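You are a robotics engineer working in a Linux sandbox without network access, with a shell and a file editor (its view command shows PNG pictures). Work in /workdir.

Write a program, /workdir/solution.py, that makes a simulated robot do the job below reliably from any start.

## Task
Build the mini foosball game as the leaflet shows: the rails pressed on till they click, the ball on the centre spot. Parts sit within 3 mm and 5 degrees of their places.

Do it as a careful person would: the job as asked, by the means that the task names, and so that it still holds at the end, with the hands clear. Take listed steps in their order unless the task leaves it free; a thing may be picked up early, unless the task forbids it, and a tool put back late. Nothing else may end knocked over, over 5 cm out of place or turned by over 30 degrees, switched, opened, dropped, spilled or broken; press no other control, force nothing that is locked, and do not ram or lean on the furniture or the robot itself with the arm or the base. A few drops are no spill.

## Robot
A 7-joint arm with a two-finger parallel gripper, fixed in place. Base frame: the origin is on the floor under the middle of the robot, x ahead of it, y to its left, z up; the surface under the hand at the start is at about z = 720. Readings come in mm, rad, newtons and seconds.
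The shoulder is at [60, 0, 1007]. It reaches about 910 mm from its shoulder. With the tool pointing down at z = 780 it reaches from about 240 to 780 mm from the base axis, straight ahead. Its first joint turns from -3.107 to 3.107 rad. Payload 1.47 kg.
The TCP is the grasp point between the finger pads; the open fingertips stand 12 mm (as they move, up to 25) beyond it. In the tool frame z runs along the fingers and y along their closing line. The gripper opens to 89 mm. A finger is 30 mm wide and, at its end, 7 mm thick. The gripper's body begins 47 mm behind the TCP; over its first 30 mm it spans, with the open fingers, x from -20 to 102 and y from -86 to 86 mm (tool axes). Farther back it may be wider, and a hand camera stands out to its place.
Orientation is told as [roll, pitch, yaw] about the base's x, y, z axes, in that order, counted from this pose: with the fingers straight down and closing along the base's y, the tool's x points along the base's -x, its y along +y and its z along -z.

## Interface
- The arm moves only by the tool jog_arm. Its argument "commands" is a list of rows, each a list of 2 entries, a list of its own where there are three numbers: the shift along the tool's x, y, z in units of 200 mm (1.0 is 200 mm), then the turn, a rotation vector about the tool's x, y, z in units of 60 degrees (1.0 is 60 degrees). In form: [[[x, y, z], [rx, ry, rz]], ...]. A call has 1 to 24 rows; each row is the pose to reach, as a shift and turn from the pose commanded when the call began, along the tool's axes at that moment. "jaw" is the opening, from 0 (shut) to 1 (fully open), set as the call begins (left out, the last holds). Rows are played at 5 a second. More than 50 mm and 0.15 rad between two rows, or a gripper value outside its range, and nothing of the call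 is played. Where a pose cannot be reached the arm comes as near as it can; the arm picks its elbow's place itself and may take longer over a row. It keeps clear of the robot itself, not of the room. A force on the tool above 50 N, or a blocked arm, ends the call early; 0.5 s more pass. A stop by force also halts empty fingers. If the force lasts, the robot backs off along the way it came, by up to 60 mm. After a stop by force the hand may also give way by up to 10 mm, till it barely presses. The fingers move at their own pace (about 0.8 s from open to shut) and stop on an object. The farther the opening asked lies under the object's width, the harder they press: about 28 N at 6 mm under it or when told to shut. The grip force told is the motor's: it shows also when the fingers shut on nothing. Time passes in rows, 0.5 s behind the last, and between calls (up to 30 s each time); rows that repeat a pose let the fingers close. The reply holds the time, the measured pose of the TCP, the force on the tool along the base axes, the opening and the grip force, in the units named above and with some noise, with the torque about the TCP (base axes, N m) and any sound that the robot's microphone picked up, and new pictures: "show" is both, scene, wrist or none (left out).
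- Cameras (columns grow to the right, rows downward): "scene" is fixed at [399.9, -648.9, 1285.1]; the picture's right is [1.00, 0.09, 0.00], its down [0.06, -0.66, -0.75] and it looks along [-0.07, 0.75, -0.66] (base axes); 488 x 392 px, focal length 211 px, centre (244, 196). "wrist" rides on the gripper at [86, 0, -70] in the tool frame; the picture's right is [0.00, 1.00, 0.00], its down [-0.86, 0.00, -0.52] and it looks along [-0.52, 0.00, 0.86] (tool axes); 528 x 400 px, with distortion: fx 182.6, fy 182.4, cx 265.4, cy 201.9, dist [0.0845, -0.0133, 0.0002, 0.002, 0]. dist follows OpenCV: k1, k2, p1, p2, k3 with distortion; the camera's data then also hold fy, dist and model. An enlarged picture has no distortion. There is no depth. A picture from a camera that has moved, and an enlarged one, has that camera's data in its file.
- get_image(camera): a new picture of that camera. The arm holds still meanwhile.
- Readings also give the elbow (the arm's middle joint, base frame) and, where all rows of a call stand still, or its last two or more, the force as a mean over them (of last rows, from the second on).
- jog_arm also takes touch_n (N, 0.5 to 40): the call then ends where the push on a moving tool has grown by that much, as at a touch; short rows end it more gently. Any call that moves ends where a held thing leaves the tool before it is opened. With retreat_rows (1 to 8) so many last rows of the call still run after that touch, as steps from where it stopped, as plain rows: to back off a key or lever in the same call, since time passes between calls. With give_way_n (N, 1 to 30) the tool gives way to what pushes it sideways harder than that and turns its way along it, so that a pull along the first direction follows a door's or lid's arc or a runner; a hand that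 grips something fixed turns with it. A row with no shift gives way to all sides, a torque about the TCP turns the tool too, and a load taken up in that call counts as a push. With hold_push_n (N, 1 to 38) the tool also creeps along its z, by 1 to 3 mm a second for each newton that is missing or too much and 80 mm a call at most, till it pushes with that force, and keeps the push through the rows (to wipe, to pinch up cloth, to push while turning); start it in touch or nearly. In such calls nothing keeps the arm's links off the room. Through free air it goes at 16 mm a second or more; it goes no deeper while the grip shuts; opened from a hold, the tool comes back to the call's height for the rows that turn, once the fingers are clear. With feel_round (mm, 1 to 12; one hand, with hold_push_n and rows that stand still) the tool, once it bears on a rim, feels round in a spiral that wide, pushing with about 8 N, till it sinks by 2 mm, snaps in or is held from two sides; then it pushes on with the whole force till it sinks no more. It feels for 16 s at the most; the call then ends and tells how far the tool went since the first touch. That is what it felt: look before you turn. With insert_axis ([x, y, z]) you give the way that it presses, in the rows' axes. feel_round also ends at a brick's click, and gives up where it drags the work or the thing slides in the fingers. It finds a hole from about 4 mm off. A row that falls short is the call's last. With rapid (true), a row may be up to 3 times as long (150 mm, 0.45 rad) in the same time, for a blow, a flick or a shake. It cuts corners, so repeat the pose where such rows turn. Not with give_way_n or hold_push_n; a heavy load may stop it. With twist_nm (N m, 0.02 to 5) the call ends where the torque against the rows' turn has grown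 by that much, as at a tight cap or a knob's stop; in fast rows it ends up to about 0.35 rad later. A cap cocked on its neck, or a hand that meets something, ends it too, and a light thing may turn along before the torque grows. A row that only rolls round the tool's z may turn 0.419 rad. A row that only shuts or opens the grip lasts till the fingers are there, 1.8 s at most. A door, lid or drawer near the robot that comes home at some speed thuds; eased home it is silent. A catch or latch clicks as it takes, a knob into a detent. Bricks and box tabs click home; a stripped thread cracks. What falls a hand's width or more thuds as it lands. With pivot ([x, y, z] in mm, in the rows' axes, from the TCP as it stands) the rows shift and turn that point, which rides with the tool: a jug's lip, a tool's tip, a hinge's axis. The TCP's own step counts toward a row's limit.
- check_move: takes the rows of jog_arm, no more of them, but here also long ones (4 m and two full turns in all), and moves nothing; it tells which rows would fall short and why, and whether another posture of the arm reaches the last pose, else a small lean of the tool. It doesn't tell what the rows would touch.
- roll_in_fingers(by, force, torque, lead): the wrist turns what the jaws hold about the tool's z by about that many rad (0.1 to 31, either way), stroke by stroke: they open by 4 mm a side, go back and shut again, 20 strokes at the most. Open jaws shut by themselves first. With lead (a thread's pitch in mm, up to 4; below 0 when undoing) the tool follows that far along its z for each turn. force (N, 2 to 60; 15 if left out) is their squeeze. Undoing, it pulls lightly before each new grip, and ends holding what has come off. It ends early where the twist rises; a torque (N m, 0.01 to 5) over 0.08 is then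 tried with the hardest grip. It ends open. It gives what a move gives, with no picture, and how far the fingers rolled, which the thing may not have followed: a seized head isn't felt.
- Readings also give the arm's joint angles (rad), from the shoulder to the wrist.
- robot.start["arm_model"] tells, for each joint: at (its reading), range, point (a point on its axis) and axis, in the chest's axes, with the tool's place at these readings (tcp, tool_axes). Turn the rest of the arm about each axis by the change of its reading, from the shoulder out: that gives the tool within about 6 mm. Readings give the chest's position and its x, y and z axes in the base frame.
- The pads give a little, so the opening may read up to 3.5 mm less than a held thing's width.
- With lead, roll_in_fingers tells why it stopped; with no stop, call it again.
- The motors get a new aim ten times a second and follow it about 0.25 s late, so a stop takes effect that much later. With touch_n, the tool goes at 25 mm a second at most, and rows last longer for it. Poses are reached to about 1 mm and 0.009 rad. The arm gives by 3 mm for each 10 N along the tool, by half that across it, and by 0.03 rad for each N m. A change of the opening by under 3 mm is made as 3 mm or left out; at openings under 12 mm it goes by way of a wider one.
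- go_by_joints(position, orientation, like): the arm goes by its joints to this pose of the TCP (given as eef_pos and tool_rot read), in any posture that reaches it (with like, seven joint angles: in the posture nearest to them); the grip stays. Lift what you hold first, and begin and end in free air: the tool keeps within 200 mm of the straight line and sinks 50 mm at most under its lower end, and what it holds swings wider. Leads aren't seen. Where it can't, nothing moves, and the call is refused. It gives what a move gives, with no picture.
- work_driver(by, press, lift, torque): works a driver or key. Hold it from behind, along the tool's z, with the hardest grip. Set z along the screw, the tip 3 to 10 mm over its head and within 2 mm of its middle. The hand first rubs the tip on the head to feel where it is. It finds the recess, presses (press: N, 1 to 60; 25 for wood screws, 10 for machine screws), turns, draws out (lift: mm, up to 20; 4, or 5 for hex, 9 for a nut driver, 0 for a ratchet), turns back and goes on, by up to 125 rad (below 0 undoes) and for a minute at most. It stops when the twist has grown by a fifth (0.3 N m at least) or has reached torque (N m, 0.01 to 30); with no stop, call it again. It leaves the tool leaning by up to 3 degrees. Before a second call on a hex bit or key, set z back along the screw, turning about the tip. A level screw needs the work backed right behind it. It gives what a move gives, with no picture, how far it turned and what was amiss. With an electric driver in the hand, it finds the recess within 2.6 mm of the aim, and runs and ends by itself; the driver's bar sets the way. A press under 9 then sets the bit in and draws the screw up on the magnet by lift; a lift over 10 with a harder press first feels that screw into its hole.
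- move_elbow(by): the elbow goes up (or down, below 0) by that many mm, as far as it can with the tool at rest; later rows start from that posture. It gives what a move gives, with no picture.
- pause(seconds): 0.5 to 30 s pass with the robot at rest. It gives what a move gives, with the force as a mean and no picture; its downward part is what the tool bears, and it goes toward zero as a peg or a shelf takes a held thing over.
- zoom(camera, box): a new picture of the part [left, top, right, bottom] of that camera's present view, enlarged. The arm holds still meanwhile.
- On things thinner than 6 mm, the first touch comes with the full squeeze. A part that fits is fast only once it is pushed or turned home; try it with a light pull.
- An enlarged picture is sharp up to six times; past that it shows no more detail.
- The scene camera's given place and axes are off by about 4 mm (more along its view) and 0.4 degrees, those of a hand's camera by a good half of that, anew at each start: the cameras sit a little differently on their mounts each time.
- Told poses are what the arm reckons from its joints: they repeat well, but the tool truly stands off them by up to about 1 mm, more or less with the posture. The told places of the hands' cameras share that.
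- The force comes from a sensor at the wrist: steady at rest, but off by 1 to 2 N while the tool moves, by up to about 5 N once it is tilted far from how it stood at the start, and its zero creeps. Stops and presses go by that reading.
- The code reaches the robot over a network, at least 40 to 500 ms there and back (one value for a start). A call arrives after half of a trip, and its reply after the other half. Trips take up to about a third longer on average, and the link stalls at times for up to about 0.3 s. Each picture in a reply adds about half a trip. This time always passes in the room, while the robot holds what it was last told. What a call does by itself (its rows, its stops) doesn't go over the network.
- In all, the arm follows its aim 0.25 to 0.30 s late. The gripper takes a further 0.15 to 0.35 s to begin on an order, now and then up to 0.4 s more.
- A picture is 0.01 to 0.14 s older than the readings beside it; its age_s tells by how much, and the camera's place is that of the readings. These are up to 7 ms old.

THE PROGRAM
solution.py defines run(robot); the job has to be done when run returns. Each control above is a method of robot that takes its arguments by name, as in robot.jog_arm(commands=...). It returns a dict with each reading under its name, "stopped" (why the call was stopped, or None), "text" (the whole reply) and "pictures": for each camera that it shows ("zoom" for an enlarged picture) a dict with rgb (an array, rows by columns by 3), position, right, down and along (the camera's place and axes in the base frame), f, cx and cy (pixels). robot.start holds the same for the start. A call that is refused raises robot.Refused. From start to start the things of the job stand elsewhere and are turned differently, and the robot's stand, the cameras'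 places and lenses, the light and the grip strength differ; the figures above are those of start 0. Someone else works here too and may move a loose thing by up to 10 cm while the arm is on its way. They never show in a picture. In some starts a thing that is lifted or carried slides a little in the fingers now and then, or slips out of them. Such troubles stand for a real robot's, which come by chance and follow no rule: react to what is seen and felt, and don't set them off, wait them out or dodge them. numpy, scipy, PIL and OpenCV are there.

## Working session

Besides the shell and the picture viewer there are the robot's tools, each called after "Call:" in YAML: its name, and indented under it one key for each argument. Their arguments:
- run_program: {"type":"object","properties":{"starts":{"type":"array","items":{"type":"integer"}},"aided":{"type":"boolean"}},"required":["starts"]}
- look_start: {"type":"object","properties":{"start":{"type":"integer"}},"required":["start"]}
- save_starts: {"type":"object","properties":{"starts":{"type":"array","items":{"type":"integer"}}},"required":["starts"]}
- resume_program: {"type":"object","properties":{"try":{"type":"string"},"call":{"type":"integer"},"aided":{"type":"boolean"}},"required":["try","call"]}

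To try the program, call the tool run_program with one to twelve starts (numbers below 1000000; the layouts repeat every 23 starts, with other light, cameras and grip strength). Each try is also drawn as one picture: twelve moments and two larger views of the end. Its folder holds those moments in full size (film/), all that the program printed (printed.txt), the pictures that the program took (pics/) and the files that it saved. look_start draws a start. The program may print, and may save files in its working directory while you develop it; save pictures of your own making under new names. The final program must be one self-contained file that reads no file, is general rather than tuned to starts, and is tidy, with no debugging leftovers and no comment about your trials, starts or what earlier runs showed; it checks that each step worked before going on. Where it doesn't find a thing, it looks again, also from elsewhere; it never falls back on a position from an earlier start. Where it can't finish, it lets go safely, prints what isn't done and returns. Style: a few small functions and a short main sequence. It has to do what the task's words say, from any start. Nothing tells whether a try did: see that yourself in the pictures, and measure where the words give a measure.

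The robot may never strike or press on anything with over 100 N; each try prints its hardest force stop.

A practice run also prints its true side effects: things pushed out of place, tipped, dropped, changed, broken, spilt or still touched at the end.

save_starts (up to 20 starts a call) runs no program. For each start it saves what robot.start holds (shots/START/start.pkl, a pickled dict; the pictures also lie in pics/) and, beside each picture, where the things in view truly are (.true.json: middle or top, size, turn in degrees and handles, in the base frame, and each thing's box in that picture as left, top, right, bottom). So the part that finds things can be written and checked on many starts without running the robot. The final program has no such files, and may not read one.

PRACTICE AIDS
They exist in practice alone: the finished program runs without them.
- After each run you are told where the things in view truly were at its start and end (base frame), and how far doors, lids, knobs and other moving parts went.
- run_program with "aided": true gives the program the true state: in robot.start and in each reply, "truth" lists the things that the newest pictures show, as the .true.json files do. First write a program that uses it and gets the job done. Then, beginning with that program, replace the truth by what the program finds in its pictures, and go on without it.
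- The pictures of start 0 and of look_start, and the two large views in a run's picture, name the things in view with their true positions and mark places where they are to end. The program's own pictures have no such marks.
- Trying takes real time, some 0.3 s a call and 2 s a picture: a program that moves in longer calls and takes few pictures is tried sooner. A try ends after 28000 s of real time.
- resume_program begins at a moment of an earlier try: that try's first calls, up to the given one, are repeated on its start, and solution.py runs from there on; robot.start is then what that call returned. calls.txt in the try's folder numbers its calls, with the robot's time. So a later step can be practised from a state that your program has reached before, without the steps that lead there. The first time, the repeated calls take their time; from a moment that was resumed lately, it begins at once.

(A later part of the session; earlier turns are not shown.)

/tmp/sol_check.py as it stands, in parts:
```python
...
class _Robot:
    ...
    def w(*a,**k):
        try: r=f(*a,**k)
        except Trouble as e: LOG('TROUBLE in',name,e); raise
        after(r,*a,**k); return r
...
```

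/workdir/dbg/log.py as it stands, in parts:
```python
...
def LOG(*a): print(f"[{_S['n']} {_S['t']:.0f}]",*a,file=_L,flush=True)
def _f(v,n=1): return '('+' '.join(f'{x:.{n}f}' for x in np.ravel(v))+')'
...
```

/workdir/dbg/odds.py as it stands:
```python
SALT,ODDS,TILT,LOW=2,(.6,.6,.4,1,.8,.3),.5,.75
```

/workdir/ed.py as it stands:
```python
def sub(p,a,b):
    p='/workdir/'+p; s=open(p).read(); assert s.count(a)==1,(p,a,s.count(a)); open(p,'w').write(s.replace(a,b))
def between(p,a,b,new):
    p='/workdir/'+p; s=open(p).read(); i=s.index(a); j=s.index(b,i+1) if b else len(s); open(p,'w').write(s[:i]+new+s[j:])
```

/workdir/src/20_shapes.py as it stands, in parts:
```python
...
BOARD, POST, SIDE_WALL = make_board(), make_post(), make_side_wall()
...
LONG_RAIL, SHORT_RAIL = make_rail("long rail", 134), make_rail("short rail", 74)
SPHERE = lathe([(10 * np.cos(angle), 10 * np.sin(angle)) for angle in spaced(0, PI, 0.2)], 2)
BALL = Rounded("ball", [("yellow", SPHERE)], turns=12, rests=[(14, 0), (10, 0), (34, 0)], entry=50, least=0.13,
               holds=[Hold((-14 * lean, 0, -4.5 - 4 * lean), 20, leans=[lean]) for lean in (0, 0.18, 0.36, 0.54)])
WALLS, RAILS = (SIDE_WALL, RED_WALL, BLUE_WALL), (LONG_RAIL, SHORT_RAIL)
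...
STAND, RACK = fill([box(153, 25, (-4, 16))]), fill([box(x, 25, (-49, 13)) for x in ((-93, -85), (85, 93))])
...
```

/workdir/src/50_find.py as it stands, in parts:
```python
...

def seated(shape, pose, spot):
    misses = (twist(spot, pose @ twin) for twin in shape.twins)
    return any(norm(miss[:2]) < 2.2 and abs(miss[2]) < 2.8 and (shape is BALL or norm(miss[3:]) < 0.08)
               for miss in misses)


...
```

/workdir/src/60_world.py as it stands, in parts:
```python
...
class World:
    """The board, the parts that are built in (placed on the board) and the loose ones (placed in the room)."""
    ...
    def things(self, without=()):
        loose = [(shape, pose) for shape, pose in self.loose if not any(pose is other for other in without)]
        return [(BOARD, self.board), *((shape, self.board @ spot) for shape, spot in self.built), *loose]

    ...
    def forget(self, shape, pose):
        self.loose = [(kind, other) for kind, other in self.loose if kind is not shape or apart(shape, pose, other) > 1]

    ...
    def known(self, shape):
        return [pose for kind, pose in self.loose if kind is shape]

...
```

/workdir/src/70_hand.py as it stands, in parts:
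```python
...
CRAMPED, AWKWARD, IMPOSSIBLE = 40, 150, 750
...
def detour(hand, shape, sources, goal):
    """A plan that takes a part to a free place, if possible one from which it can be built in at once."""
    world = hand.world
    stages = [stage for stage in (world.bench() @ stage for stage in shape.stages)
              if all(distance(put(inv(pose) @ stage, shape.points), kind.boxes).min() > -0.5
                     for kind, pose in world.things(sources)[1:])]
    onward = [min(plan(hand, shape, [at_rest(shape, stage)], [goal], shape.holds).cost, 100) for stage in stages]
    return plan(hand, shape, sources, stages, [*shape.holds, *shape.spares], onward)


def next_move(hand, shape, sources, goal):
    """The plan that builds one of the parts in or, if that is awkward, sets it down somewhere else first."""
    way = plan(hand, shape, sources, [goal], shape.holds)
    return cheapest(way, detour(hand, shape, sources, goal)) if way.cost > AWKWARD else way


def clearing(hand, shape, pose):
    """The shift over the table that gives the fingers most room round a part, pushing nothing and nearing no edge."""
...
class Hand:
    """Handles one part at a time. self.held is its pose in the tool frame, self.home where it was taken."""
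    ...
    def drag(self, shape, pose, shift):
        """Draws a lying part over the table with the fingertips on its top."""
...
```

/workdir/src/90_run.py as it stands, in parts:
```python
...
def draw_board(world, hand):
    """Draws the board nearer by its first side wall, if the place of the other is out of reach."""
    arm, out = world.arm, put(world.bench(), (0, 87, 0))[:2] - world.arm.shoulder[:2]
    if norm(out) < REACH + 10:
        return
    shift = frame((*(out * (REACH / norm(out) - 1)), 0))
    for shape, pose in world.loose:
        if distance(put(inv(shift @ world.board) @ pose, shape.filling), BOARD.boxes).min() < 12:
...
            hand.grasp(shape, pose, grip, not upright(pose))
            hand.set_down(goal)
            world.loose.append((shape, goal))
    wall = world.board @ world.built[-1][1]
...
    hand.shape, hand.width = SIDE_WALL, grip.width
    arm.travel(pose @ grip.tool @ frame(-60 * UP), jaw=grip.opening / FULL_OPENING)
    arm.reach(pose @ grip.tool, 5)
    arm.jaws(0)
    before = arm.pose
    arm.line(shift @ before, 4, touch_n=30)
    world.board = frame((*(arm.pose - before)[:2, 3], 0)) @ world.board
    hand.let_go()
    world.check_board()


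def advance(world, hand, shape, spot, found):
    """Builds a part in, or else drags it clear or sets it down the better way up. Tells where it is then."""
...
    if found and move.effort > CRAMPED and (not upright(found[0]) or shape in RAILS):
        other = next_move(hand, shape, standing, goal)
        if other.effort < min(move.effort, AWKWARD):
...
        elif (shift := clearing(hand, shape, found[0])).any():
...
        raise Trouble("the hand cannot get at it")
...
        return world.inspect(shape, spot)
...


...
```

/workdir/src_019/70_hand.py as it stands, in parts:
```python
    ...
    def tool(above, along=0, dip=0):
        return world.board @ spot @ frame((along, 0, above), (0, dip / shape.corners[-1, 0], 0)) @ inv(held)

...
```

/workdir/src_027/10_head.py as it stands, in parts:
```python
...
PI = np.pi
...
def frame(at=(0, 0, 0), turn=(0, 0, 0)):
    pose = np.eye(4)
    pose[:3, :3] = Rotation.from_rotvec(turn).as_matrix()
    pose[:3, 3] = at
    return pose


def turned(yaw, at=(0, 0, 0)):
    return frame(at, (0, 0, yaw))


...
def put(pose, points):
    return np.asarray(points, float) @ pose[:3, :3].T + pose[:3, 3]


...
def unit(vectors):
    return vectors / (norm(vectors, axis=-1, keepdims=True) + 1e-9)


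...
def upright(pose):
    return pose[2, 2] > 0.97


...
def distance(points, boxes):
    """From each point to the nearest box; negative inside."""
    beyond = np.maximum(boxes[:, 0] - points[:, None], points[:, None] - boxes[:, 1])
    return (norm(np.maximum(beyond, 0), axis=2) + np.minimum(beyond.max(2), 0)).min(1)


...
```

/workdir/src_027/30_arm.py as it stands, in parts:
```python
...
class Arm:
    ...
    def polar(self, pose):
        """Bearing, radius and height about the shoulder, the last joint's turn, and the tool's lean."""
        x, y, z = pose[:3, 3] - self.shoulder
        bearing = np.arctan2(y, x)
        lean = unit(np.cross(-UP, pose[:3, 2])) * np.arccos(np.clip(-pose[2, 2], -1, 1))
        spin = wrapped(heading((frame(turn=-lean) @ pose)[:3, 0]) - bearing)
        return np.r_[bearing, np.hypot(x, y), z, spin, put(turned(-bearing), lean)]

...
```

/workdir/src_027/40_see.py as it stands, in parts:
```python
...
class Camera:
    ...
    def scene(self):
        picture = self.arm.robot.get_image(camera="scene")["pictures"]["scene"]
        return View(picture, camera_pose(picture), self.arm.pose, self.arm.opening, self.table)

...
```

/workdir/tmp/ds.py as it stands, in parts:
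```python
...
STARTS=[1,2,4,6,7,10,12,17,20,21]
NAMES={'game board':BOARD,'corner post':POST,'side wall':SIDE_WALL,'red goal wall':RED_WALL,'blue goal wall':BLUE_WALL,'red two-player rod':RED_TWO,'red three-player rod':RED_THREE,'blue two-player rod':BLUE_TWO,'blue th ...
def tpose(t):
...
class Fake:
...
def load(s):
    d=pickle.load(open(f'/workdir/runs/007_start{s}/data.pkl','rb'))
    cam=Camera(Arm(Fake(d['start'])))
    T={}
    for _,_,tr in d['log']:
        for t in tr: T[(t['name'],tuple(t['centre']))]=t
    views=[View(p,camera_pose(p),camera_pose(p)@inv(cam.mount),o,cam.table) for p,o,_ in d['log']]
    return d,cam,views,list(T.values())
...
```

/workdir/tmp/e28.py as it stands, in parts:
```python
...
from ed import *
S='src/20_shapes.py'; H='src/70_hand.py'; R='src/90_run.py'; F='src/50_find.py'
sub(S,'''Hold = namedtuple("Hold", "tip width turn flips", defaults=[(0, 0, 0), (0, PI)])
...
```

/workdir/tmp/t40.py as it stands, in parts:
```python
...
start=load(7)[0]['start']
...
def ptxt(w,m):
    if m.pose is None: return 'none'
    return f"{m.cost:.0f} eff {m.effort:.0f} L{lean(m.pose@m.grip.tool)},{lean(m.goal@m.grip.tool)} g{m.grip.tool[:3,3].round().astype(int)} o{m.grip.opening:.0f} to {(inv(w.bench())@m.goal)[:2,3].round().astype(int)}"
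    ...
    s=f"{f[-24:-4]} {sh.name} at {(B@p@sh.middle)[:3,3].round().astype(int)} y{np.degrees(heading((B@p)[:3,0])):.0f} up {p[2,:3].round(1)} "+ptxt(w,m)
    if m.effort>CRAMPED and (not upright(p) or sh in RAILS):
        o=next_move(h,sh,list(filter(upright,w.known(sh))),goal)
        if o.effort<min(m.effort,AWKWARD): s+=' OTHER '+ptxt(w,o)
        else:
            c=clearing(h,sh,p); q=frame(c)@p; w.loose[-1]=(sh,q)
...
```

```bash
cd /workdir && python3 - <<'E'
from ed import *
R='src/90_run.py'
between(R,'def advance(','    if move.cost > IMPOSSIBLE','''def advance(world, hand, shape, spot, found):
    """Builds a part in, or else drags it clear or sets it down the better way up. Tells where it is then.

    If a fallen part lies too close to a like one that still stands, that one is taken first.
    """
    goal, standing = world.board @ spot, list(filter(upright, world.known(shape)))
    move = next_move(hand, shape, found or standing, goal)
    if found and move.effort > CRAMPED / 2 and (not upright(found[0]) or shape in RAILS):
        beside = [pose for pose in standing if pose is not found[0] and clearance(shape, found[0], shape, pose) < 25]
        other = next_move(hand, shape, beside, goal)
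        if other.cost < AWKWARD:
            move, found = other, []
        elif move.effort > CRAMPED and (shift := clearing(hand, shape, found[0])).any():
            hand.drag(shape, found[0], shift)
            return frame(shift) @ found[0]
''')
sub(R,'if distance(put(inv(shift @ world.board) @ pose, shape.filling), BOARD.boxes).min() < 12:','if clearance(shape, pose, BOARD, shift @ world.board) < 12:')
sub('src/70_hand.py','''              if all(distance(put(inv(pose) @ stage, shape.points), kind.boxes).min() > -0.5
                     for kind, pose in world.things(sources)[1:])]''','''              if all(clearance(shape, stage, *thing) > -0.5 for thing in world.things(sources)[1:])]''')
sub('src/50_find.py','''def seated(''','''def clearance(shape, pose, kind, place):
    """How far a part keeps from another."""
    return distance(put(inv(place) @ pose, shape.points), kind.boxes).min()


def seated(''')
sub('tmp/t40.py','''    if m.effort>CRAMPED and (not upright(p) or sh in RAILS):
        o=next_move(h,sh,list(filter(upright,w.known(sh))),goal)
        if o.effort<min(m.effort,AWKWARD): s+=' OTHER '+ptxt(w,o)
        else:''','''    if m.effort>CRAMPED/2 and (not upright(p) or sh in RAILS):
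        o=next_move(h,sh,[q for q in w.known(sh) if upright(q) and q is not p and clearance(sh,p,sh,q)<25],goal)
        if o.cost<AWKWARD: s+=' OTHER '+ptxt(w,o)
        elif m.effort>CRAMPED:''')
E
./build.sh; cd tmp; ls ../runs/02[67]_*/near*.pkl | wc -l; python3 - <<'E' > nearlist.txt
import glob,pickle,numpy as np
seen=[]
for f in sorted(glob.glob('../runs/02[567]_*/near*.pkl')):
    d=pickle.load(open(f,'rb'))
    if not d['found']: continue
    p=d['found'][0]; key=(f.split('/')[2],d['shape'])
    if any(k==key and np.abs(p[:3,3]-q[:3,3]).max()<40 and np.abs(p[2,:3]-q[2,:3]).max()<.3 for k,q in seen): continue
    seen.append((key,p))
    if p[2,2]<.97 or 'rail' in d['shape']: print(f)
E
wc -l nearlist.txt; (head -n $(( $(wc -l < nearlist.txt)/2 )) nearlist.txt | xargs timeout 560 python3 t40.py > t40a.txt 2>&1 &  tail -n +$(( $(wc -l < nearlist.txt)/2+1 )) nearlist.txt | xargs timeout 560 python3 t40.py > t40b.txt 2>&1; wait); cat t40a.txt t40b.txt | sed 's/_start/:/; s/.near/:/; s/  */ /g' | cut -c1-210
```

```text
158
81 nearlist.txt
25:110:0221 side wall at [107 -14 27] y155 up [-0. 1. -0.] 11 eff 3 L0,0 g[ 0 -19 30] o72 to [117 0] t 6
25:110:0631 long rail at [ 168 -200 8] y-32 up [ 0. 1. -0.] 15 eff 5 L10,76 g[48 23 8] o28 to [149 -83] t 8
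25:110:0718 long rail at [ -15 -199 8] y180 up [-0. -1. -0.] 16 eff 5 L20,77 g[ 40 -24 8] o28 to [-149 -83] t 8
25:110:0766 long rail at [ -15 -200 8] y-1 up [ 0. 1. -0.] 16 eff 5 L20,77 g[ 40 -24 8] o28 to [-149 -83] t 7
25:112:0224 side wall at [86 7 27] y-23 up [-0. -1. -0.] 11 eff 3 L1,0 g[ 0 -19 30] o72 to [117 0] t 7
25:112:0366 blue goal wall at [-118 -145 3] y178 up [0. 1. 0.] 722 eff 696 L21,21 g[56 23 30] o66 to [117 0] DRAG [-18 -17] -> 11 eff 3 L0,0 g[52 19 30] o72 to [177 0] t 7
25:113:0193 side wall at [ 6 -187 30] y-178 up [ 0. -1. 0.] 12 eff 3 L0,0 g[ 0 -19 30] o72 to [177 0] t 5
25:113:0224 side wall at [81 -3 27] y93 up [-0. 1. -0.] 11 eff 3 L0,0 g[ 0 -19 30] o72 to [-177 0] t 5
25:113:0330 red goal wall at [ 116 -194 3] y6 up [ 0. 1. -0.] 10 eff 2 L10,10 g[-54 22 30] o72 to [-177 0] t 2
25:113:0408 blue goal wall at [ -75 -212 3] y6 up [-0. 1. -0.] 10 eff 1 L0,0 g[-52 19 30] o72 to [177 0] t 1
25:113:0694 long rail at [272 -37 24] y123 up [ 0. -0.9 0.3] 14 eff 4 L18,76 g[ 45 -20 8] o28 to [145 -83] t 9
25:113:0727 long rail at [254 -50 24] y-58 up [-0. -1. -0.] 14 eff 4 L1,76 g[ 45 -20 8] o28 to [145 -83] t 10
25:113:0824 long rail at [ 15 -201 8] y180 up [ 0. -1. -0.] 15 eff 4 L10,76 g[ 48 -23 8] o28 to [145 -83] t 6
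25:113:1024 long rail at [ 16 -200 9] y0 up [-0. 1. -0.] 15 eff 4 L10,76 g[ 48 -23 8] o28 to [145 -83] t 6
25:114:0112 corner post at [-79 54 37] y-119 up [-0. -1. 0.] 6 eff 6 L41,49 g[19 0 66] o36 to [0 0] t 3
25:114:0675 long rail at [81 79 92] y164 up [-0. 1. -0.] 38 eff 4 L1,76 g[45 20 8] o28 to [149 -83] t 16
25:114:0725 long rail at [ -14 -199 8] y-0 up [-0. 1. -0.1] 15 eff 4 L11,76 g[ 48 -23 8] o28 to [-149 -83] t 8
25:114:0779 long rail at [ -15 -200 7] y180 up [ 0. -1. -0.1] 15 eff 4 L11,76 g[ 48 -23 8] o28 to [-149 -83] t 8
25:114:0826 long rail at [ -55 -153 8] y179 up [ 0. -1. -0.] 31 eff 20 L10,76 g[42 23 8] o22 to [149 -83] t 8
25:118:0160 corner post at [146 56 36] y152 up [ 1. -0. 0.] 109 eff 9 L0,0 g[15 0 56] o36 to [-42 0] t 3
25:118:0708 long rail at [323 6 8] y-94 up [-0. -0. 1.] 1 eff 0 L10,10 g[45 0 30] o26 to [ 0 87] t 0
25:118:0824 short rail at [384 -71 7] y-85 up [ 0. -1. 0.] 14 eff 4 L1,76 g[ 45 -20 8] o28 to [-149 -83] t 9
25:118:0875 short rail at [ 15 -199 8] y180 up [ 0. -1. 0.] 15 eff 4 L10,76 g[ 48 -23 8] o28 to [-149 -83] t 7
25:118:1034 short rail at [ -15 -200 7] y-0 up [-0. 1. 0.] 15 eff 4 L10,76 g[ 48 -23 8] o28 to [-149 -83] t 8
25:119:0289 corner post at [ 71 -134 12] y-168 up [ 1. -0. 0.] none DRAG [-21 13] -> 229 eff 129 L0,0 g[15 0 56] o30 to [-42 0] t 10
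25:119:0548 side wall at [ 12 -149 4] y-174 up [ 0. -1. -0.] 482 eff 400 L31,31 g[ -6 -24 30] o66 to [-117 0] DRAG [-119 -12] -> 13 eff 4 L0,0 g[ 60 -19 30] o72 to [177 0] t 21
25:119:0576 side wall at [ 12 -149 4] y6 up [-0. 1. -0.] 417 eff 408 L10,10 g[113 22 30] o72 to [177 0] DRAG [-119 -12] -> 13 eff 4 L0,0 g[ 60 -19 30] o72 to [177 0] t 21
26:120:0165 corner post at [ 167 -186 12] y-128 up [1. 0. 0.] 188 eff 88 L10,10 g[17 0 59] o30 to [42 0] DRAG [-35 35] -> 109 eff 8 L0,0 g[15 0 56] o36 to [42 0] t 10
26:120:0224 corner post at [ 0 0 36] y-90 up [-0. 1. 0.] 6 eff 4 L31,59 g[19 0 64] o36 to [0 0] t 3
26:121:0253 side wall at [265 -90 19] y94 up [-0. 1. -0.] 11 eff 3 L0,0 g[ 0 -19 30] o72 to [117 0] t 5
26:121:0333 red goal wall at [ 51 -231 4] y-64 up [0. 1. 0.] 11 eff 3 L10,10 g[50 22 30] o72 to [177 0] t 1
26:121:0564 long rail at [404 -88 9] y100 up [ 0. -0. 1.] 0 eff 0 L1,0 g[48 0 27] o26 to [ 0 -87] t 0
26:122:0366 red 3-player rod at [-211 -74 38] y-88 up [-0.2 0.7 0.7] 3 eff 2 L48,0 g[42 0 13] o22 to [35 0] t 0
26:122:0464 red 3-player rod at [-207 -67 39] y-89 up [-0.2 0.9 0.3] none DRAG [ 3 -120] -> 4 eff 4 L17,21 g[ -4 25 -11] o65 to [35 0] t 21
26:122:0726 blue 2-player rod at [34 18 88] y97 up [-0. 0.5 0.9] 2 eff 2 L30,10 g[-37 0 15] o22 to [105 0] t 0
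26:122:0824 long rail at [266 -41 24] y-47 up [-0.1 -1. -0. ] 14 eff 4 L4,76 g[ 45 -20 8] o28 to [-149 -83] t 10
26:122:0873 long rail at [146 -82 101] y90 up [0. 0. 1.] 0 eff 0 L0,0 g[48 0 27] o26 to [ 0 87] t 0
26:123:0110 corner post at [-144 -31 36] y59 up [1. 0. 0.] 102 eff 2 L11,10 g[17 0 53] o36 to [42 0] t 4
26:123:0151 corner post at [ 1 1 36] y90 up [ 0. -1. -0.] 6 eff 4 L31,59 g[19 0 64] o36 to [0 0] t 3
26:123:0347 side wall at [ 142 -168 66] y131 up [ 0.3 -1. -0. ] 9 eff 9 L86,21 g[85 0 63] o18 to [ 0 87] t 0
26:123:0439 blue goal wall at [215 -11 19] y-82 up [-0. 1. 0.] 12 eff 4 L21,21 g[48 23 30] o72 to [177 0] t 2
26:123:0737 long rail at [330 -69 9] y89 up [ 0. -0. 1.] 0 eff 0 L0,0 g[48 0 27] o26 to [ 0 87] t 0
26:124:0115 corner post at [-111 76 36] y-121 up [ 0. -1. 0.] 42 eff 36 L20,69 g[19 0 61] o36 to [0 0] t 5
26:124:0148 corner post at [-91 76 36] y107 up [1. 0. 0.] 82 eff 3 L10,80 g[17 0 59] o36 to [0 0] t 3
26:124:0228 corner post at [ -3 -187 12] y93 up [1. 0. 0.] 9 eff 8 L41,49 g[19 0 66] o36 to [0 0] t 2
26:124:0559 long rail at [ 371 -131 9] y92 up [-0. 0. 1.] 4 eff 4 L10,10 g[45 0 30] o26 to [ 0 -87] t 0
26:124:0603 long rail at [ 298 -124 24] y-78 up [ 0. 1. -0.] 15 eff 4 L10,76 g[ 48 -23 8] o28 to [145 -83] t 6
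26:124:0657 long rail at [142 -57 101] y-82 up [ 0. -0. 1.] 0 eff 0 L1,0 g[48 0 27] o26 to [ 0 -87] t 0
26:124:0875 long rail at [ 46 -86 94] y-180 up [-0.1 -0. 1. ] 0 eff 0 L4,0 g[48 0 27] o26 to [ 0 -87] t 0
26:125:0085 corner post at [ 20 -192 12] y-165 up [ 1. -0. 0.] none OTHER 0 eff 0 L0,0 g[ 0 0 77] o36 to [-147 -87] t 3
26:125:0130 corner post at [ -15 -155 13] y-160 up [ 1. -0. 0.] 26 eff 20 L19,69 g[19 0 61] o36 to [0 0] t 3
26:125:0192 corner post at [ -15 -156 12] y-76 up [-0. -1. 0.] 39 eff 33 L20,69 g[19 0 61] o36 to [0 0] t 4
26:125:0316 corner post at [ -15 -156 12] y104 up [0. 1. 0.] 28 eff 21 L20,69 g[19 0 61] o36 to [0 0] t 4
26:126:0161 corner post at [ -78 -179 12] y-72 up [1. 0. 0.] none DRAG [ 35 -35] -> 30 eff 23 L21,69 g[19 0 61] o30 to [0 0] t 11
26:126:0204 corner post at [ 8 -159 12] y92 up [ 1. -0. 0.] 91 eff 10 L10,80 g[17 0 59] o36 to [0 0] t 4
26:126:0331 side wall at [305 -88 20] y90 up [-0. 1. -0.] 11 eff 3 L0,0 g[ 0 -19 30] o72 to [-177 0] t 5
26:126:0466 blue goal wall at [ -56 -190 4] y72 up [ 0. 1. -0.] 10 eff 2 L10,10 g[-50 22 30] o72 to [177 0] t 1
26:126:0701 long rail at [386 -31 8] y-75 up [ 0. -0. 1.] 0 eff 0 L0,0 g[48 0 27] o26 to [ 0 -87] t 0
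26:126:0730 long rail at [412 22 9] y105 up [ 0. -0. 1.] 0 eff 0 L0,0 g[48 0 27] o26 to [ 0 -87] t 0
27:128:0189 side wall at [236 -48 34] y90 up [ 0. -0.8 0.6] 42 eff 34 L39,10 g[ -2 -22 30] o66 to [177 0] OTHER 43 eff 42 L21,21 g[-5 0 81] o18 to [ 0 -87] t 10
27:128:0365 side wall at [209 -18 33] y90 up [-0. -0.8 0.6] 43 eff 34 L42,21 g[ -4 -23 30] o66 to [117 0] OTHER 42 eff 42 L10,10 g[-3 0 79] o18 to [ 0 -87] t 10
27:128:0454 side wall at [209 -18 33] y-90 up [0. 0.8 0.6] 40 eff 30 L42,21 g[ -4 -23 30] o66 to [117 0] OTHER 42 eff 41 L10,10 g[-3 0 79] o18 to [ 0 -87] t 9
27:129:0114 corner post at [-91 -1 36] y-1 up [-0. 1. 0.] 82 eff 1 L10,80 g[17 0 59] o36 to [0 0] t 3
27:130:0190 side wall at [ 65 -95 27] y-33 up [ 0. 1. -0.] 11 eff 3 L0,0 g[ 0 -19 30] o72 to [177 0] t 6
27:130:0357 blue goal wall at [ -69 -233 4] y21 up [-0. 1. -0.] 10 eff 1 L1,0 g[-52 19 30] o72 to [177 0] t 1
27:130:0591 long rail at [ 1 -87 86] y-180 up [0. 0. 1.] 0 eff 0 L1,0 g[48 0 27] o26 to [ 0 -87] t 0
27:131:0161 corner post at [ 4 -198 12] y125 up [ 1. -0. -0.] 11 eff 4 L21,69 g[19 0 61] o36 to [0 0] t 3
27:131:0268 side wall at [303 -77 15] y83 up [-0. 1. -0.3] 114 eff 105 L34,31 g[121 -24 30] o66 to [-177 0] DRAG [-30 40] -> 11 eff 3 L17,0 g[ 0 -19 30] o72 to [117 0] t 21
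27:131:0381 red goal wall at [ 81 -213 4] y5 up [-0. 1. -0.] 10 eff 2 L10,10 g[-54 22 30] o72 to [-177 0] t 2
27:131:0641 long rail at [372 -58 9] y89 up [-0. -0. 1.] 74 eff 74 L31,31 g[40 0 32] o20 to [ 0 -87] OTHER 31 eff 31 L10,10 g[45 0 30] o26 to [ 0 -87] t 0
27:132:0248 side wall at [245 -54 32] y89 up [-0. -0.7 0.7] 120 eff 120 L49,21 g[-5 0 81] o18 to [ 0 -87] OTHER 50 eff 50 L21,21 g[-5 0 81] o18 to [ 0 -87] t 1
27:132:0508 side wall at [198 -57 44] y86 up [-0. -0. -1.] none DRAG [0 0] -> none t 15
27:132:0563 side wall at [219 -59 33] y-99 up [-0. 0.8 0.6] 42 eff 34 L42,21 g[ 4 -23 30] o66 to [177 0] OTHER 43 eff 43 L10,10 g[-3 0 79] o18 to [ 0 -87] t 10
27:133:0532 long rail at [380 -70 9] y87 up [0. 0. 1.] 0 eff 0 L1,0 g[48 0 27] o26 to [ 0 -87] t 0
27:133:0668 long rail at [322 -54 8] y86 up [0. 0. 1.] 0 eff 0 L0,0 g[48 0 27] o26 to [ 0 87] t 0
27:134:0243 side wall at [262 -12 15] y-82 up [ 0. -1. -0.2] 19 eff 10 L14,10 g[113 22 30] o72 to [177 0] t 6
27:134:0293 side wall at [258 -9 5] y98 up [-0. 1. -0.1] 15 eff 6 L11,10 g[58 22 30] o72 to [117 0] t 5
27:134:0653 long rail at [ 175 -133 17] y-125 up [-0.1 1. -0. ] 15 eff 5 L7,76 g[42 23 8] o28 to [149 -83] t 6
27:142:0254 red goal wall at [ 109 -211 3] y-33 up [-0. 1. -0.] 12 eff 3 L10,10 g[50 22 30] o72 to [-177 0] t 2
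27:142:0513 blue 2-player rod at [-164 -48 80] y162 up [-0.4 0. 0.9] 1 eff 0 L15,10 g[37 0 15] o22 to [105 0] t 0
27:142:0712 short rail at [ 398 -126 9] y98 up [ 0. -0. 1.] 0 eff 0 L2,0 g[-12 0 27] o26 to [-147 0] t 0
```

```bash
cd /workdir && cat src/90_run.py | sed -n 1,60p && cat tmp/t25.py && awk 'length>120{print FILENAME": "FNR}' src/*.py
```

```text
# ---------------------------------------------------------------- the job

def draw_board(world, hand):
    """Draws the board nearer by its first side wall, if the place of the other is out of reach."""
    arm, out = world.arm, put(world.bench(), (0, 87, 0))[:2] - world.arm.shoulder[:2]
    if norm(out) < REACH + 10:
        return
    shift = frame((*(out * (REACH / norm(out) - 1)), 0))
    for shape, pose in world.loose:
        if clearance(shape, pose, BOARD, shift @ world.board) < 12:
            *_, pose, grip, goal = plan(hand, shape, [pose], [shift @ pose], [*shape.holds, *shape.spares])
            hand.grasp(shape, pose, grip, not upright(pose))
            hand.set_down(goal)
            world.loose.append((shape, goal))
    wall = world.board @ world.built[-1][1]
    *_, pose, grip, _ = plan(hand, SIDE_WALL, [wall], [shift @ wall], SIDE_WALL.holds[:1])
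    hand.shape, hand.width = SIDE_WALL, grip.width
    arm.travel(pose @ grip.tool @ frame(-60 * UP), jaw=grip.opening / FULL_OPENING)
    arm.reach(pose @ grip.tool, 5)
    arm.jaws(0)
    before = arm.pose
    arm.line(shift @ before, 4, touch_n=30)
    world.board = frame((*(arm.pose - before)[:2, 3], 0)) @ world.board
    hand.let_go()
    world.check_board()


def advance(world, hand, shape, spot, found):
    """Builds a part in, or else drags it clear or sets it down the better way up. Tells where it is then.

    If a fallen part lies too close to a like one that still stands, that one is taken first.
    """
    goal, standing = world.board @ spot, list(filter(upright, world.known(shape)))
    move = next_move(hand, shape, found or standing, goal)
    if found and move.effort > CRAMPED / 2 and (not upright(found[0]) or shape in RAILS):
        beside = [pose for pose in standing if pose is not found[0] and clearance(shape, found[0], shape, pose) < 25]
        other = next_move(hand, shape, beside, goal)
        if other.cost < AWKWARD:
            move, found = other, []
        elif move.effort > CRAMPED and (shift := clearing(hand, shape, found[0])).any():
            hand.drag(shape, found[0], shift)
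            return frame(shift) @ found[0]
    if move.cost > IMPOSSIBLE:
        raise Trouble("the hand cannot get at it")
    hand.grasp(shape, move.pose, move.grip, bool(found))
    if seated(shape, move.goal, goal):
        hand.insert(inv(world.board) @ move.goal, 0.03 if found else 0.005)
        return world.inspect(shape, spot)
    hand.set_down(move.goal)
    return at_rest(shape, move.goal)


def build(world, hand, shape, spot):
    """Brings one part to its spot. Whenever a check fails, the part is found anew and taken again."""
    found, reason = [], "it does not sit right"
    for _ in range(16):
        if not found and not any(map(upright, world.known(shape))):
            found = world.locate(shape)
        if found and seated(shape, found[0], world.board @ spot):
            world.forget(shape, found[0])
# offline check of the planner for lying parts
from ds import *
import time
cal=pickle.load(open('/workdir/tmp/cal.pkl','rb'))
def lean(p): return round(float(np.degrees(np.arccos(np.clip(-p[2,2],-1,1)))))
rng=np.random.default_rng(0)
for s in map(int,sys.argv[1:]):
    d,cam,views,T=load(s); X,B=cal[s]
    w=World(Fake(d['start'])); w.board=B; h=Hand(w); R=w.arm.polar(B)[1]
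    if R>618: w.board=frame((*(unit(B[:2,3]-w.arm.shoulder[:2])*(608-R)),0))@B
    print('==',s,round(R)); st=w.steps()
    for k,roll,z in ((1,PI/2,12),(4,PI/2,3),(5,PI/2,3),(6,PI/2,3),(7,PI/2,3),(7,-PI/2,24),(9,PI/2,7),(13,PI/2,7),(15,PI,8)):
        sh,spot=st[k]; w.built=st[:k]; out=[]; t0=time.time()
        for i in range(3):
            p=w.bench()@turned(rng.uniform(-PI,PI) if k<4 else rng.uniform(-.3,.3)+PI*(i%2),(rng.uniform(-200,200),-200,z))@frame(turn=(roll,0,0))@inv(sh.middle)
            w.loose=[(sh,p)]
            a=plan(h,sh,[p],[w.board@spot],sh.holds); b=detour(h,sh,[p],w.board@spot)
            if b.pose is None: out.append('NONE'); continue
            g=level(b.goal) if sh in RODS else b.goal; w.loose=[(sh,g)]; c=plan(h,sh,[g],[w.board@spot],sh.holds)
            out.append(f"{a.cost:.0f}/{b.cost:.0f} L{lean(b.pose@b.grip.tool)},{lean(b.goal@b.grip.tool)} {(inv(w.bench())@b.goal)[:2,3].round().astype(int)} >{c.cost:.0f} L{c.grip and lean(meeting(c.pose,c.grip)[0])}")
        print(sh.name,'|',' | '.join(out),'t',round((time.time()-t0)/3,1))
```

```bash
cd /workdir/tmp && cat > t44.py <<'E'
# normal plans for every layout from the true places
from t40 import *
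import json,glob
NAMES={'corner post':POST,'side wall':SIDE_WALL,'small ball':BALL,'long rail':LONG_RAIL,'short rail':SHORT_RAIL}
for s in range(23):
    T=json.load(open(glob.glob(f'../shots/{s}/pics/*scene.true.json')[0])); T=T if isinstance(T,list) else T['things']
    st=pickle.load(open(f'../shots/{s}/start.pkl','rb')); w=World(Fake(st)); h=Hand(w)
    b=[t for t in T if t['name']=='game board'][0]; w.board=turned(np.radians(b['yaw']),(*b['centre'][:2],744))
    R=w.arm.polar(w.board)[1]
    if R>618: w.board=frame((*(unit(w.board[:2,3]-w.arm.shoulder[:2])*(608-R)),0))@w.board
    steps=w.steps(); out=[]
    balls=[t for t in T if t['name']=='small ball']
    if balls:
        p=frame(balls[0]['centre']); w.built=steps[:16]; w.loose=[(BALL,p)]; t0=time.time()
        m=next_move(h,BALL,[p],w.board@steps[16][1]); out.append(f"ball r{w.arm.polar(p)[1]:.0f} z{p[2,3]:.0f} "+ptxt(w,m)+f' t{time.time()-t0:.1f}')
    walls=[turned(np.radians(t['yaw']),(*t['centre'][:2],724)) for t in T if t['name']=='side wall']
    w.built=steps[:4]; w.loose=[(SIDE_WALL,p) for p in walls]; w.holders=[put(p,STAND) for p in walls]
    for k in (4,5):
        if not w.loose: break
        w.built=steps[:k]; m=next_move(h,SIDE_WALL,w.known(SIDE_WALL),w.board@steps[k][1]); w.forget(SIDE_WALL,m.pose); out.append(f"{m.cost:.0f} g{m.grip.tool[[0,2],3].round()}")
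    print(s,' | '.join(out))
E
python3 t44.py | sed 's/  */ /g'
```

```text
0 ball r628 z734 0 eff 0 L0,0 g[ 0 0 20] o32 to [0 0] t0.3 | 0 g[10. 59.] | 0 g[10. 59.]
1 ball r710 z734 1 eff 1 L10,10 g[ 0 0 22] o32 to [0 0] t0.5 | 0 g[10. 59.] | 1 g[10. 59.]
2 ball r641 z734 0 eff 0 L0,0 g[ 0 0 20] o32 to [0 0] t0.3 | 0 g[10. 59.] | 0 g[10. 59.]
3 ball r635 z734 0 eff 0 L0,0 g[ 0 0 20] o32 to [0 0] t0.3 | 0 g[10. 59.] | 0 g[10. 59.]
4 ball r605 z734 0 eff 0 L0,0 g[ 0 0 20] o32 to [0 0] t0.3 | 0 g[10. 59.] | 0 g[10. 59.]
5 ball r570 z734 0 eff 0 L0,0 g[ 0 0 20] o32 to [0 0] t0.3 | 0 g[10. 59.] | 0 g[10. 59.]
6 0 g[10. 59.] | 0 g[10. 59.]
7 ball r635 z734 0 eff 0 L0,0 g[ 0 0 20] o32 to [0 0] t0.3 | 0 g[10. 59.] | 0 g[10. 59.]
8 ball r547 z734 0 eff 0 L0,0 g[ 0 0 20] o32 to [0 0] t0.3 | 0 g[10. 59.] | 0 g[10. 59.]
9 ball r695 z734 0 eff 0 L0,0 g[ 0 0 20] o32 to [0 0] t0.3 | 0 g[10. 59.] | 0 g[10. 59.]
10 ball r639 z734 0 eff 0 L0,0 g[ 0 0 20] o32 to [0 0] t0.3 | 0 g[10. 59.] | 0 g[10. 59.]
11 ball r721 z734 1 eff 1 L10,10 g[ 0 0 22] o32 to [0 0] t0.6 | 0 g[10. 59.] | 0 g[10. 59.]
12 ball r724 z734 1 eff 1 L10,10 g[ 0 0 22] o32 to [0 0] t0.6 | 1 g[ 7. 61.] | 1 g[ 7. 61.]
13 0 g[10. 59.] | 0 g[10. 59.]
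14 ball r636 z734 0 eff 0 L0,0 g[ 0 0 20] o32 to [0 0] t0.3 | 0 g[10. 59.] | 0 g[10. 59.]
15 ball r757 z734 3 eff 3 L21,21 g[ 0 0 23] o32 to [0 0] t0.4 | 0 g[10. 59.] | 0 g[10. 59.]
16 ball r649 z734 0 eff 0 L0,0 g[ 0 0 20] o32 to [0 0] t0.3 | 0 g[10. 59.] | 0 g[10. 59.]
17 ball r577 z734 0 eff 0 L0,0 g[ 0 0 20] o32 to [0 0] t0.3 | 0 g[10. 59.] | 0 g[10. 59.]
18 ball r447 z734 0 eff 0 L0,0 g[ 0 0 20] o32 to [0 0] t0.3 | 0 g[10. 59.] | 0 g[10. 59.]
19 ball r628 z734 0 eff 0 L0,0 g[ 0 0 20] o32 to [0 0] t0.3 | 0 g[10. 59.] | 0 g[10. 59.]
20 0 g[10. 59.] | 0 g[10. 59.]
21 ball r666 z734 0 eff 0 L0,0 g[ 0 0 20] o32 to [0 0] t0.3 | 0 g[10. 59.] | 0 g[10. 59.]
22 0 g[10. 59.] | 0 g[10. 59.]
```

```bash
cd /workdir && for d in runs/02[5-7]_*; do echo -n "$(basename $d | sed 's/_start/:/') "; grep -m1 'FIND ball' $d/log.txt | sed -E 's/.*FIND ball //; s/\([^)]*\)\([^)]*\)//g' | tr '\n' ' '; echo -n '; '; done; echo; grep -h 'INSPECT ball' runs/02[3-7]_*/log.txt | cut -c1-90 | sed 's/.*INSPECT ball//' | head -30
```

```text
025:110 0.47 0.04 -0.02 ; 025:111 0.50 0.05 0.05 ; 025:112 0.51 0.04 0.02 ; 025:113 0.50 0.06 0.03 ; 025:114 0.42 0.05 0.03 ; 025:116 0.50 0.04 0.01 ; 025:118 0.41 0.05 0.02 ; 025:119 0.66 0.04 0.02 ; 026:120 0.66 0.00 0.00 ; 026:121 0.47 0.06 0.01 ; 026:122 0.42 0.06 0.02 ; 026:123 0.45 0.04 0.04 ; 026:124 0.47 0.06 0.00 ; 026:125 0.43 0.05 0.02 ; 026:126 0.50 0.07 0.01 ; 026:127 0.43 0.05 0.04 ; 027:128 0.44 0.04 0.03 ; 027:129 0.50 0.11 0.05 ; 027:130 0.50 0.07 0.02 ; 027:131 0.48 0.09 0.00 ; 027:132 0.43 0.01 0.01 ; 027:133 0.43 0.00 0.00 ; 027:134 0.50 0.05 0.04 ; 027:142 0.43 0.04 0.01 ; 
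 (-0.15 -0.12 0.02)(0.11 -0.00 0.01) 0.85 
 (-0.04 -0.05 -0.24)(0.10 0.00 0.00) 0.94 
 (-0.17 -0.11 -0.28)(0.04 -0.00 0.00) 0.94 
 (-0.26 -0.12 -0.05)(-0.00 -0.00 0.00) 0.89 
 (-0.17 -0.04 -0.30)(0.07 0.00 0.00) 0.96 
 (-0.29 -0.02 0.03)(0.12 0.00 0.01) 0.93 
 (-0.27 -0.08 0.11)(-0.01 0.00 0.00) 0.87 
 (-0.04 0.04 -0.46)(0.01 -0.00 0.00) 0.94 
 (-0.26 -0.07 0.34)(-0.01 0.00 -0.00) 0.9 
 (-0.13 -0.03 -0.27)(0.03 0.00 -0.00) 0.94 
 (-0.25 0.10 -0.59)(-0.03 0.01 -0.00) 0.9 
 (-0.12 0.01 -0.14)(0.09 -0.00 -0.00) 0.93 
 (-0.02 -0.13 -0.29)(-0.00 -0.00 0.01) 0.89 
 (-0.13 0.04 -0.39)(-0.10 -0.00 0.00) 0.93 
 (-0.00 0.09 -0.30)(0.04 0.00 0.01) 0.9 
 (-0.12 0.02 -0.01)(-0.14 -0.00 0.00) 0.91 
 (-0.06 -0.02 -0.36)(0.01 -0.00 -0.00) 0.95 
 (-0.02 0.06 -0.16)(-0.04 0.00 0.00) 0.93 
```

```bash
cd /workdir && python3 - <<'E'
from ed import *
sub('src/20_shapes.py','entry=50, least=0.13,','entry=50,')
E
cat > dbg/shove.py <<'E'


# ======== practice only: pretend that the board or the next part has been moved
_advance=advance
_M={}
def advance(world,hand,shape,spot,found):
    if not _M:
        r=_M['rng']=np.random.default_rng(int(world.arm.robot.start['pictures']['scene']['rgb'].astype(int).sum()))
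        _M['board']=int(r.integers(1,17)) if r.random()<SHOVE[0] else -1; _M['part']=int(r.integers(0,17)) if r.random()<SHOVE[1] else -1; LOG('WILL SHOVE',_M['board'],_M['part'])
    r=_M['rng']; k=len(world.built); way=turned(r.uniform(-PI,PI))[:3,0]*r.uniform(25,90)
    if k==_M['board']:
        _M['board']=-1; way*=np.sign(-way@(world.board[:3,3]-world.arm.shoulder)); world.board=frame(way)@world.board@turned(r.uniform(-.15,.15)); LOG('WILL FIND BOARD SHOVED',_f(way))
    if k==_M['part'] and not found:
        _M['part']=-1; m=next_move(hand,shape,world.known(shape),world.board@spot); world.forget(shape,m.pose); world.loose.append((shape,frame(way)@m.pose)); LOG('WILL FIND PART SHOVED',_f(way))
    return _advance(world,hand,shape,spot,found)
SHOVE=(.5,.6)
E
echo "SALT,ODDS,TILT,LOW=3,(.4,1,.3,.5,.5,.6),.5,.8" > dbg/odds.py; ./build.sh dbg/log.py dbg/drop.py dbg/odds.py dbg/shove.py; cp -r src src_028
```

```text
(no output)
```

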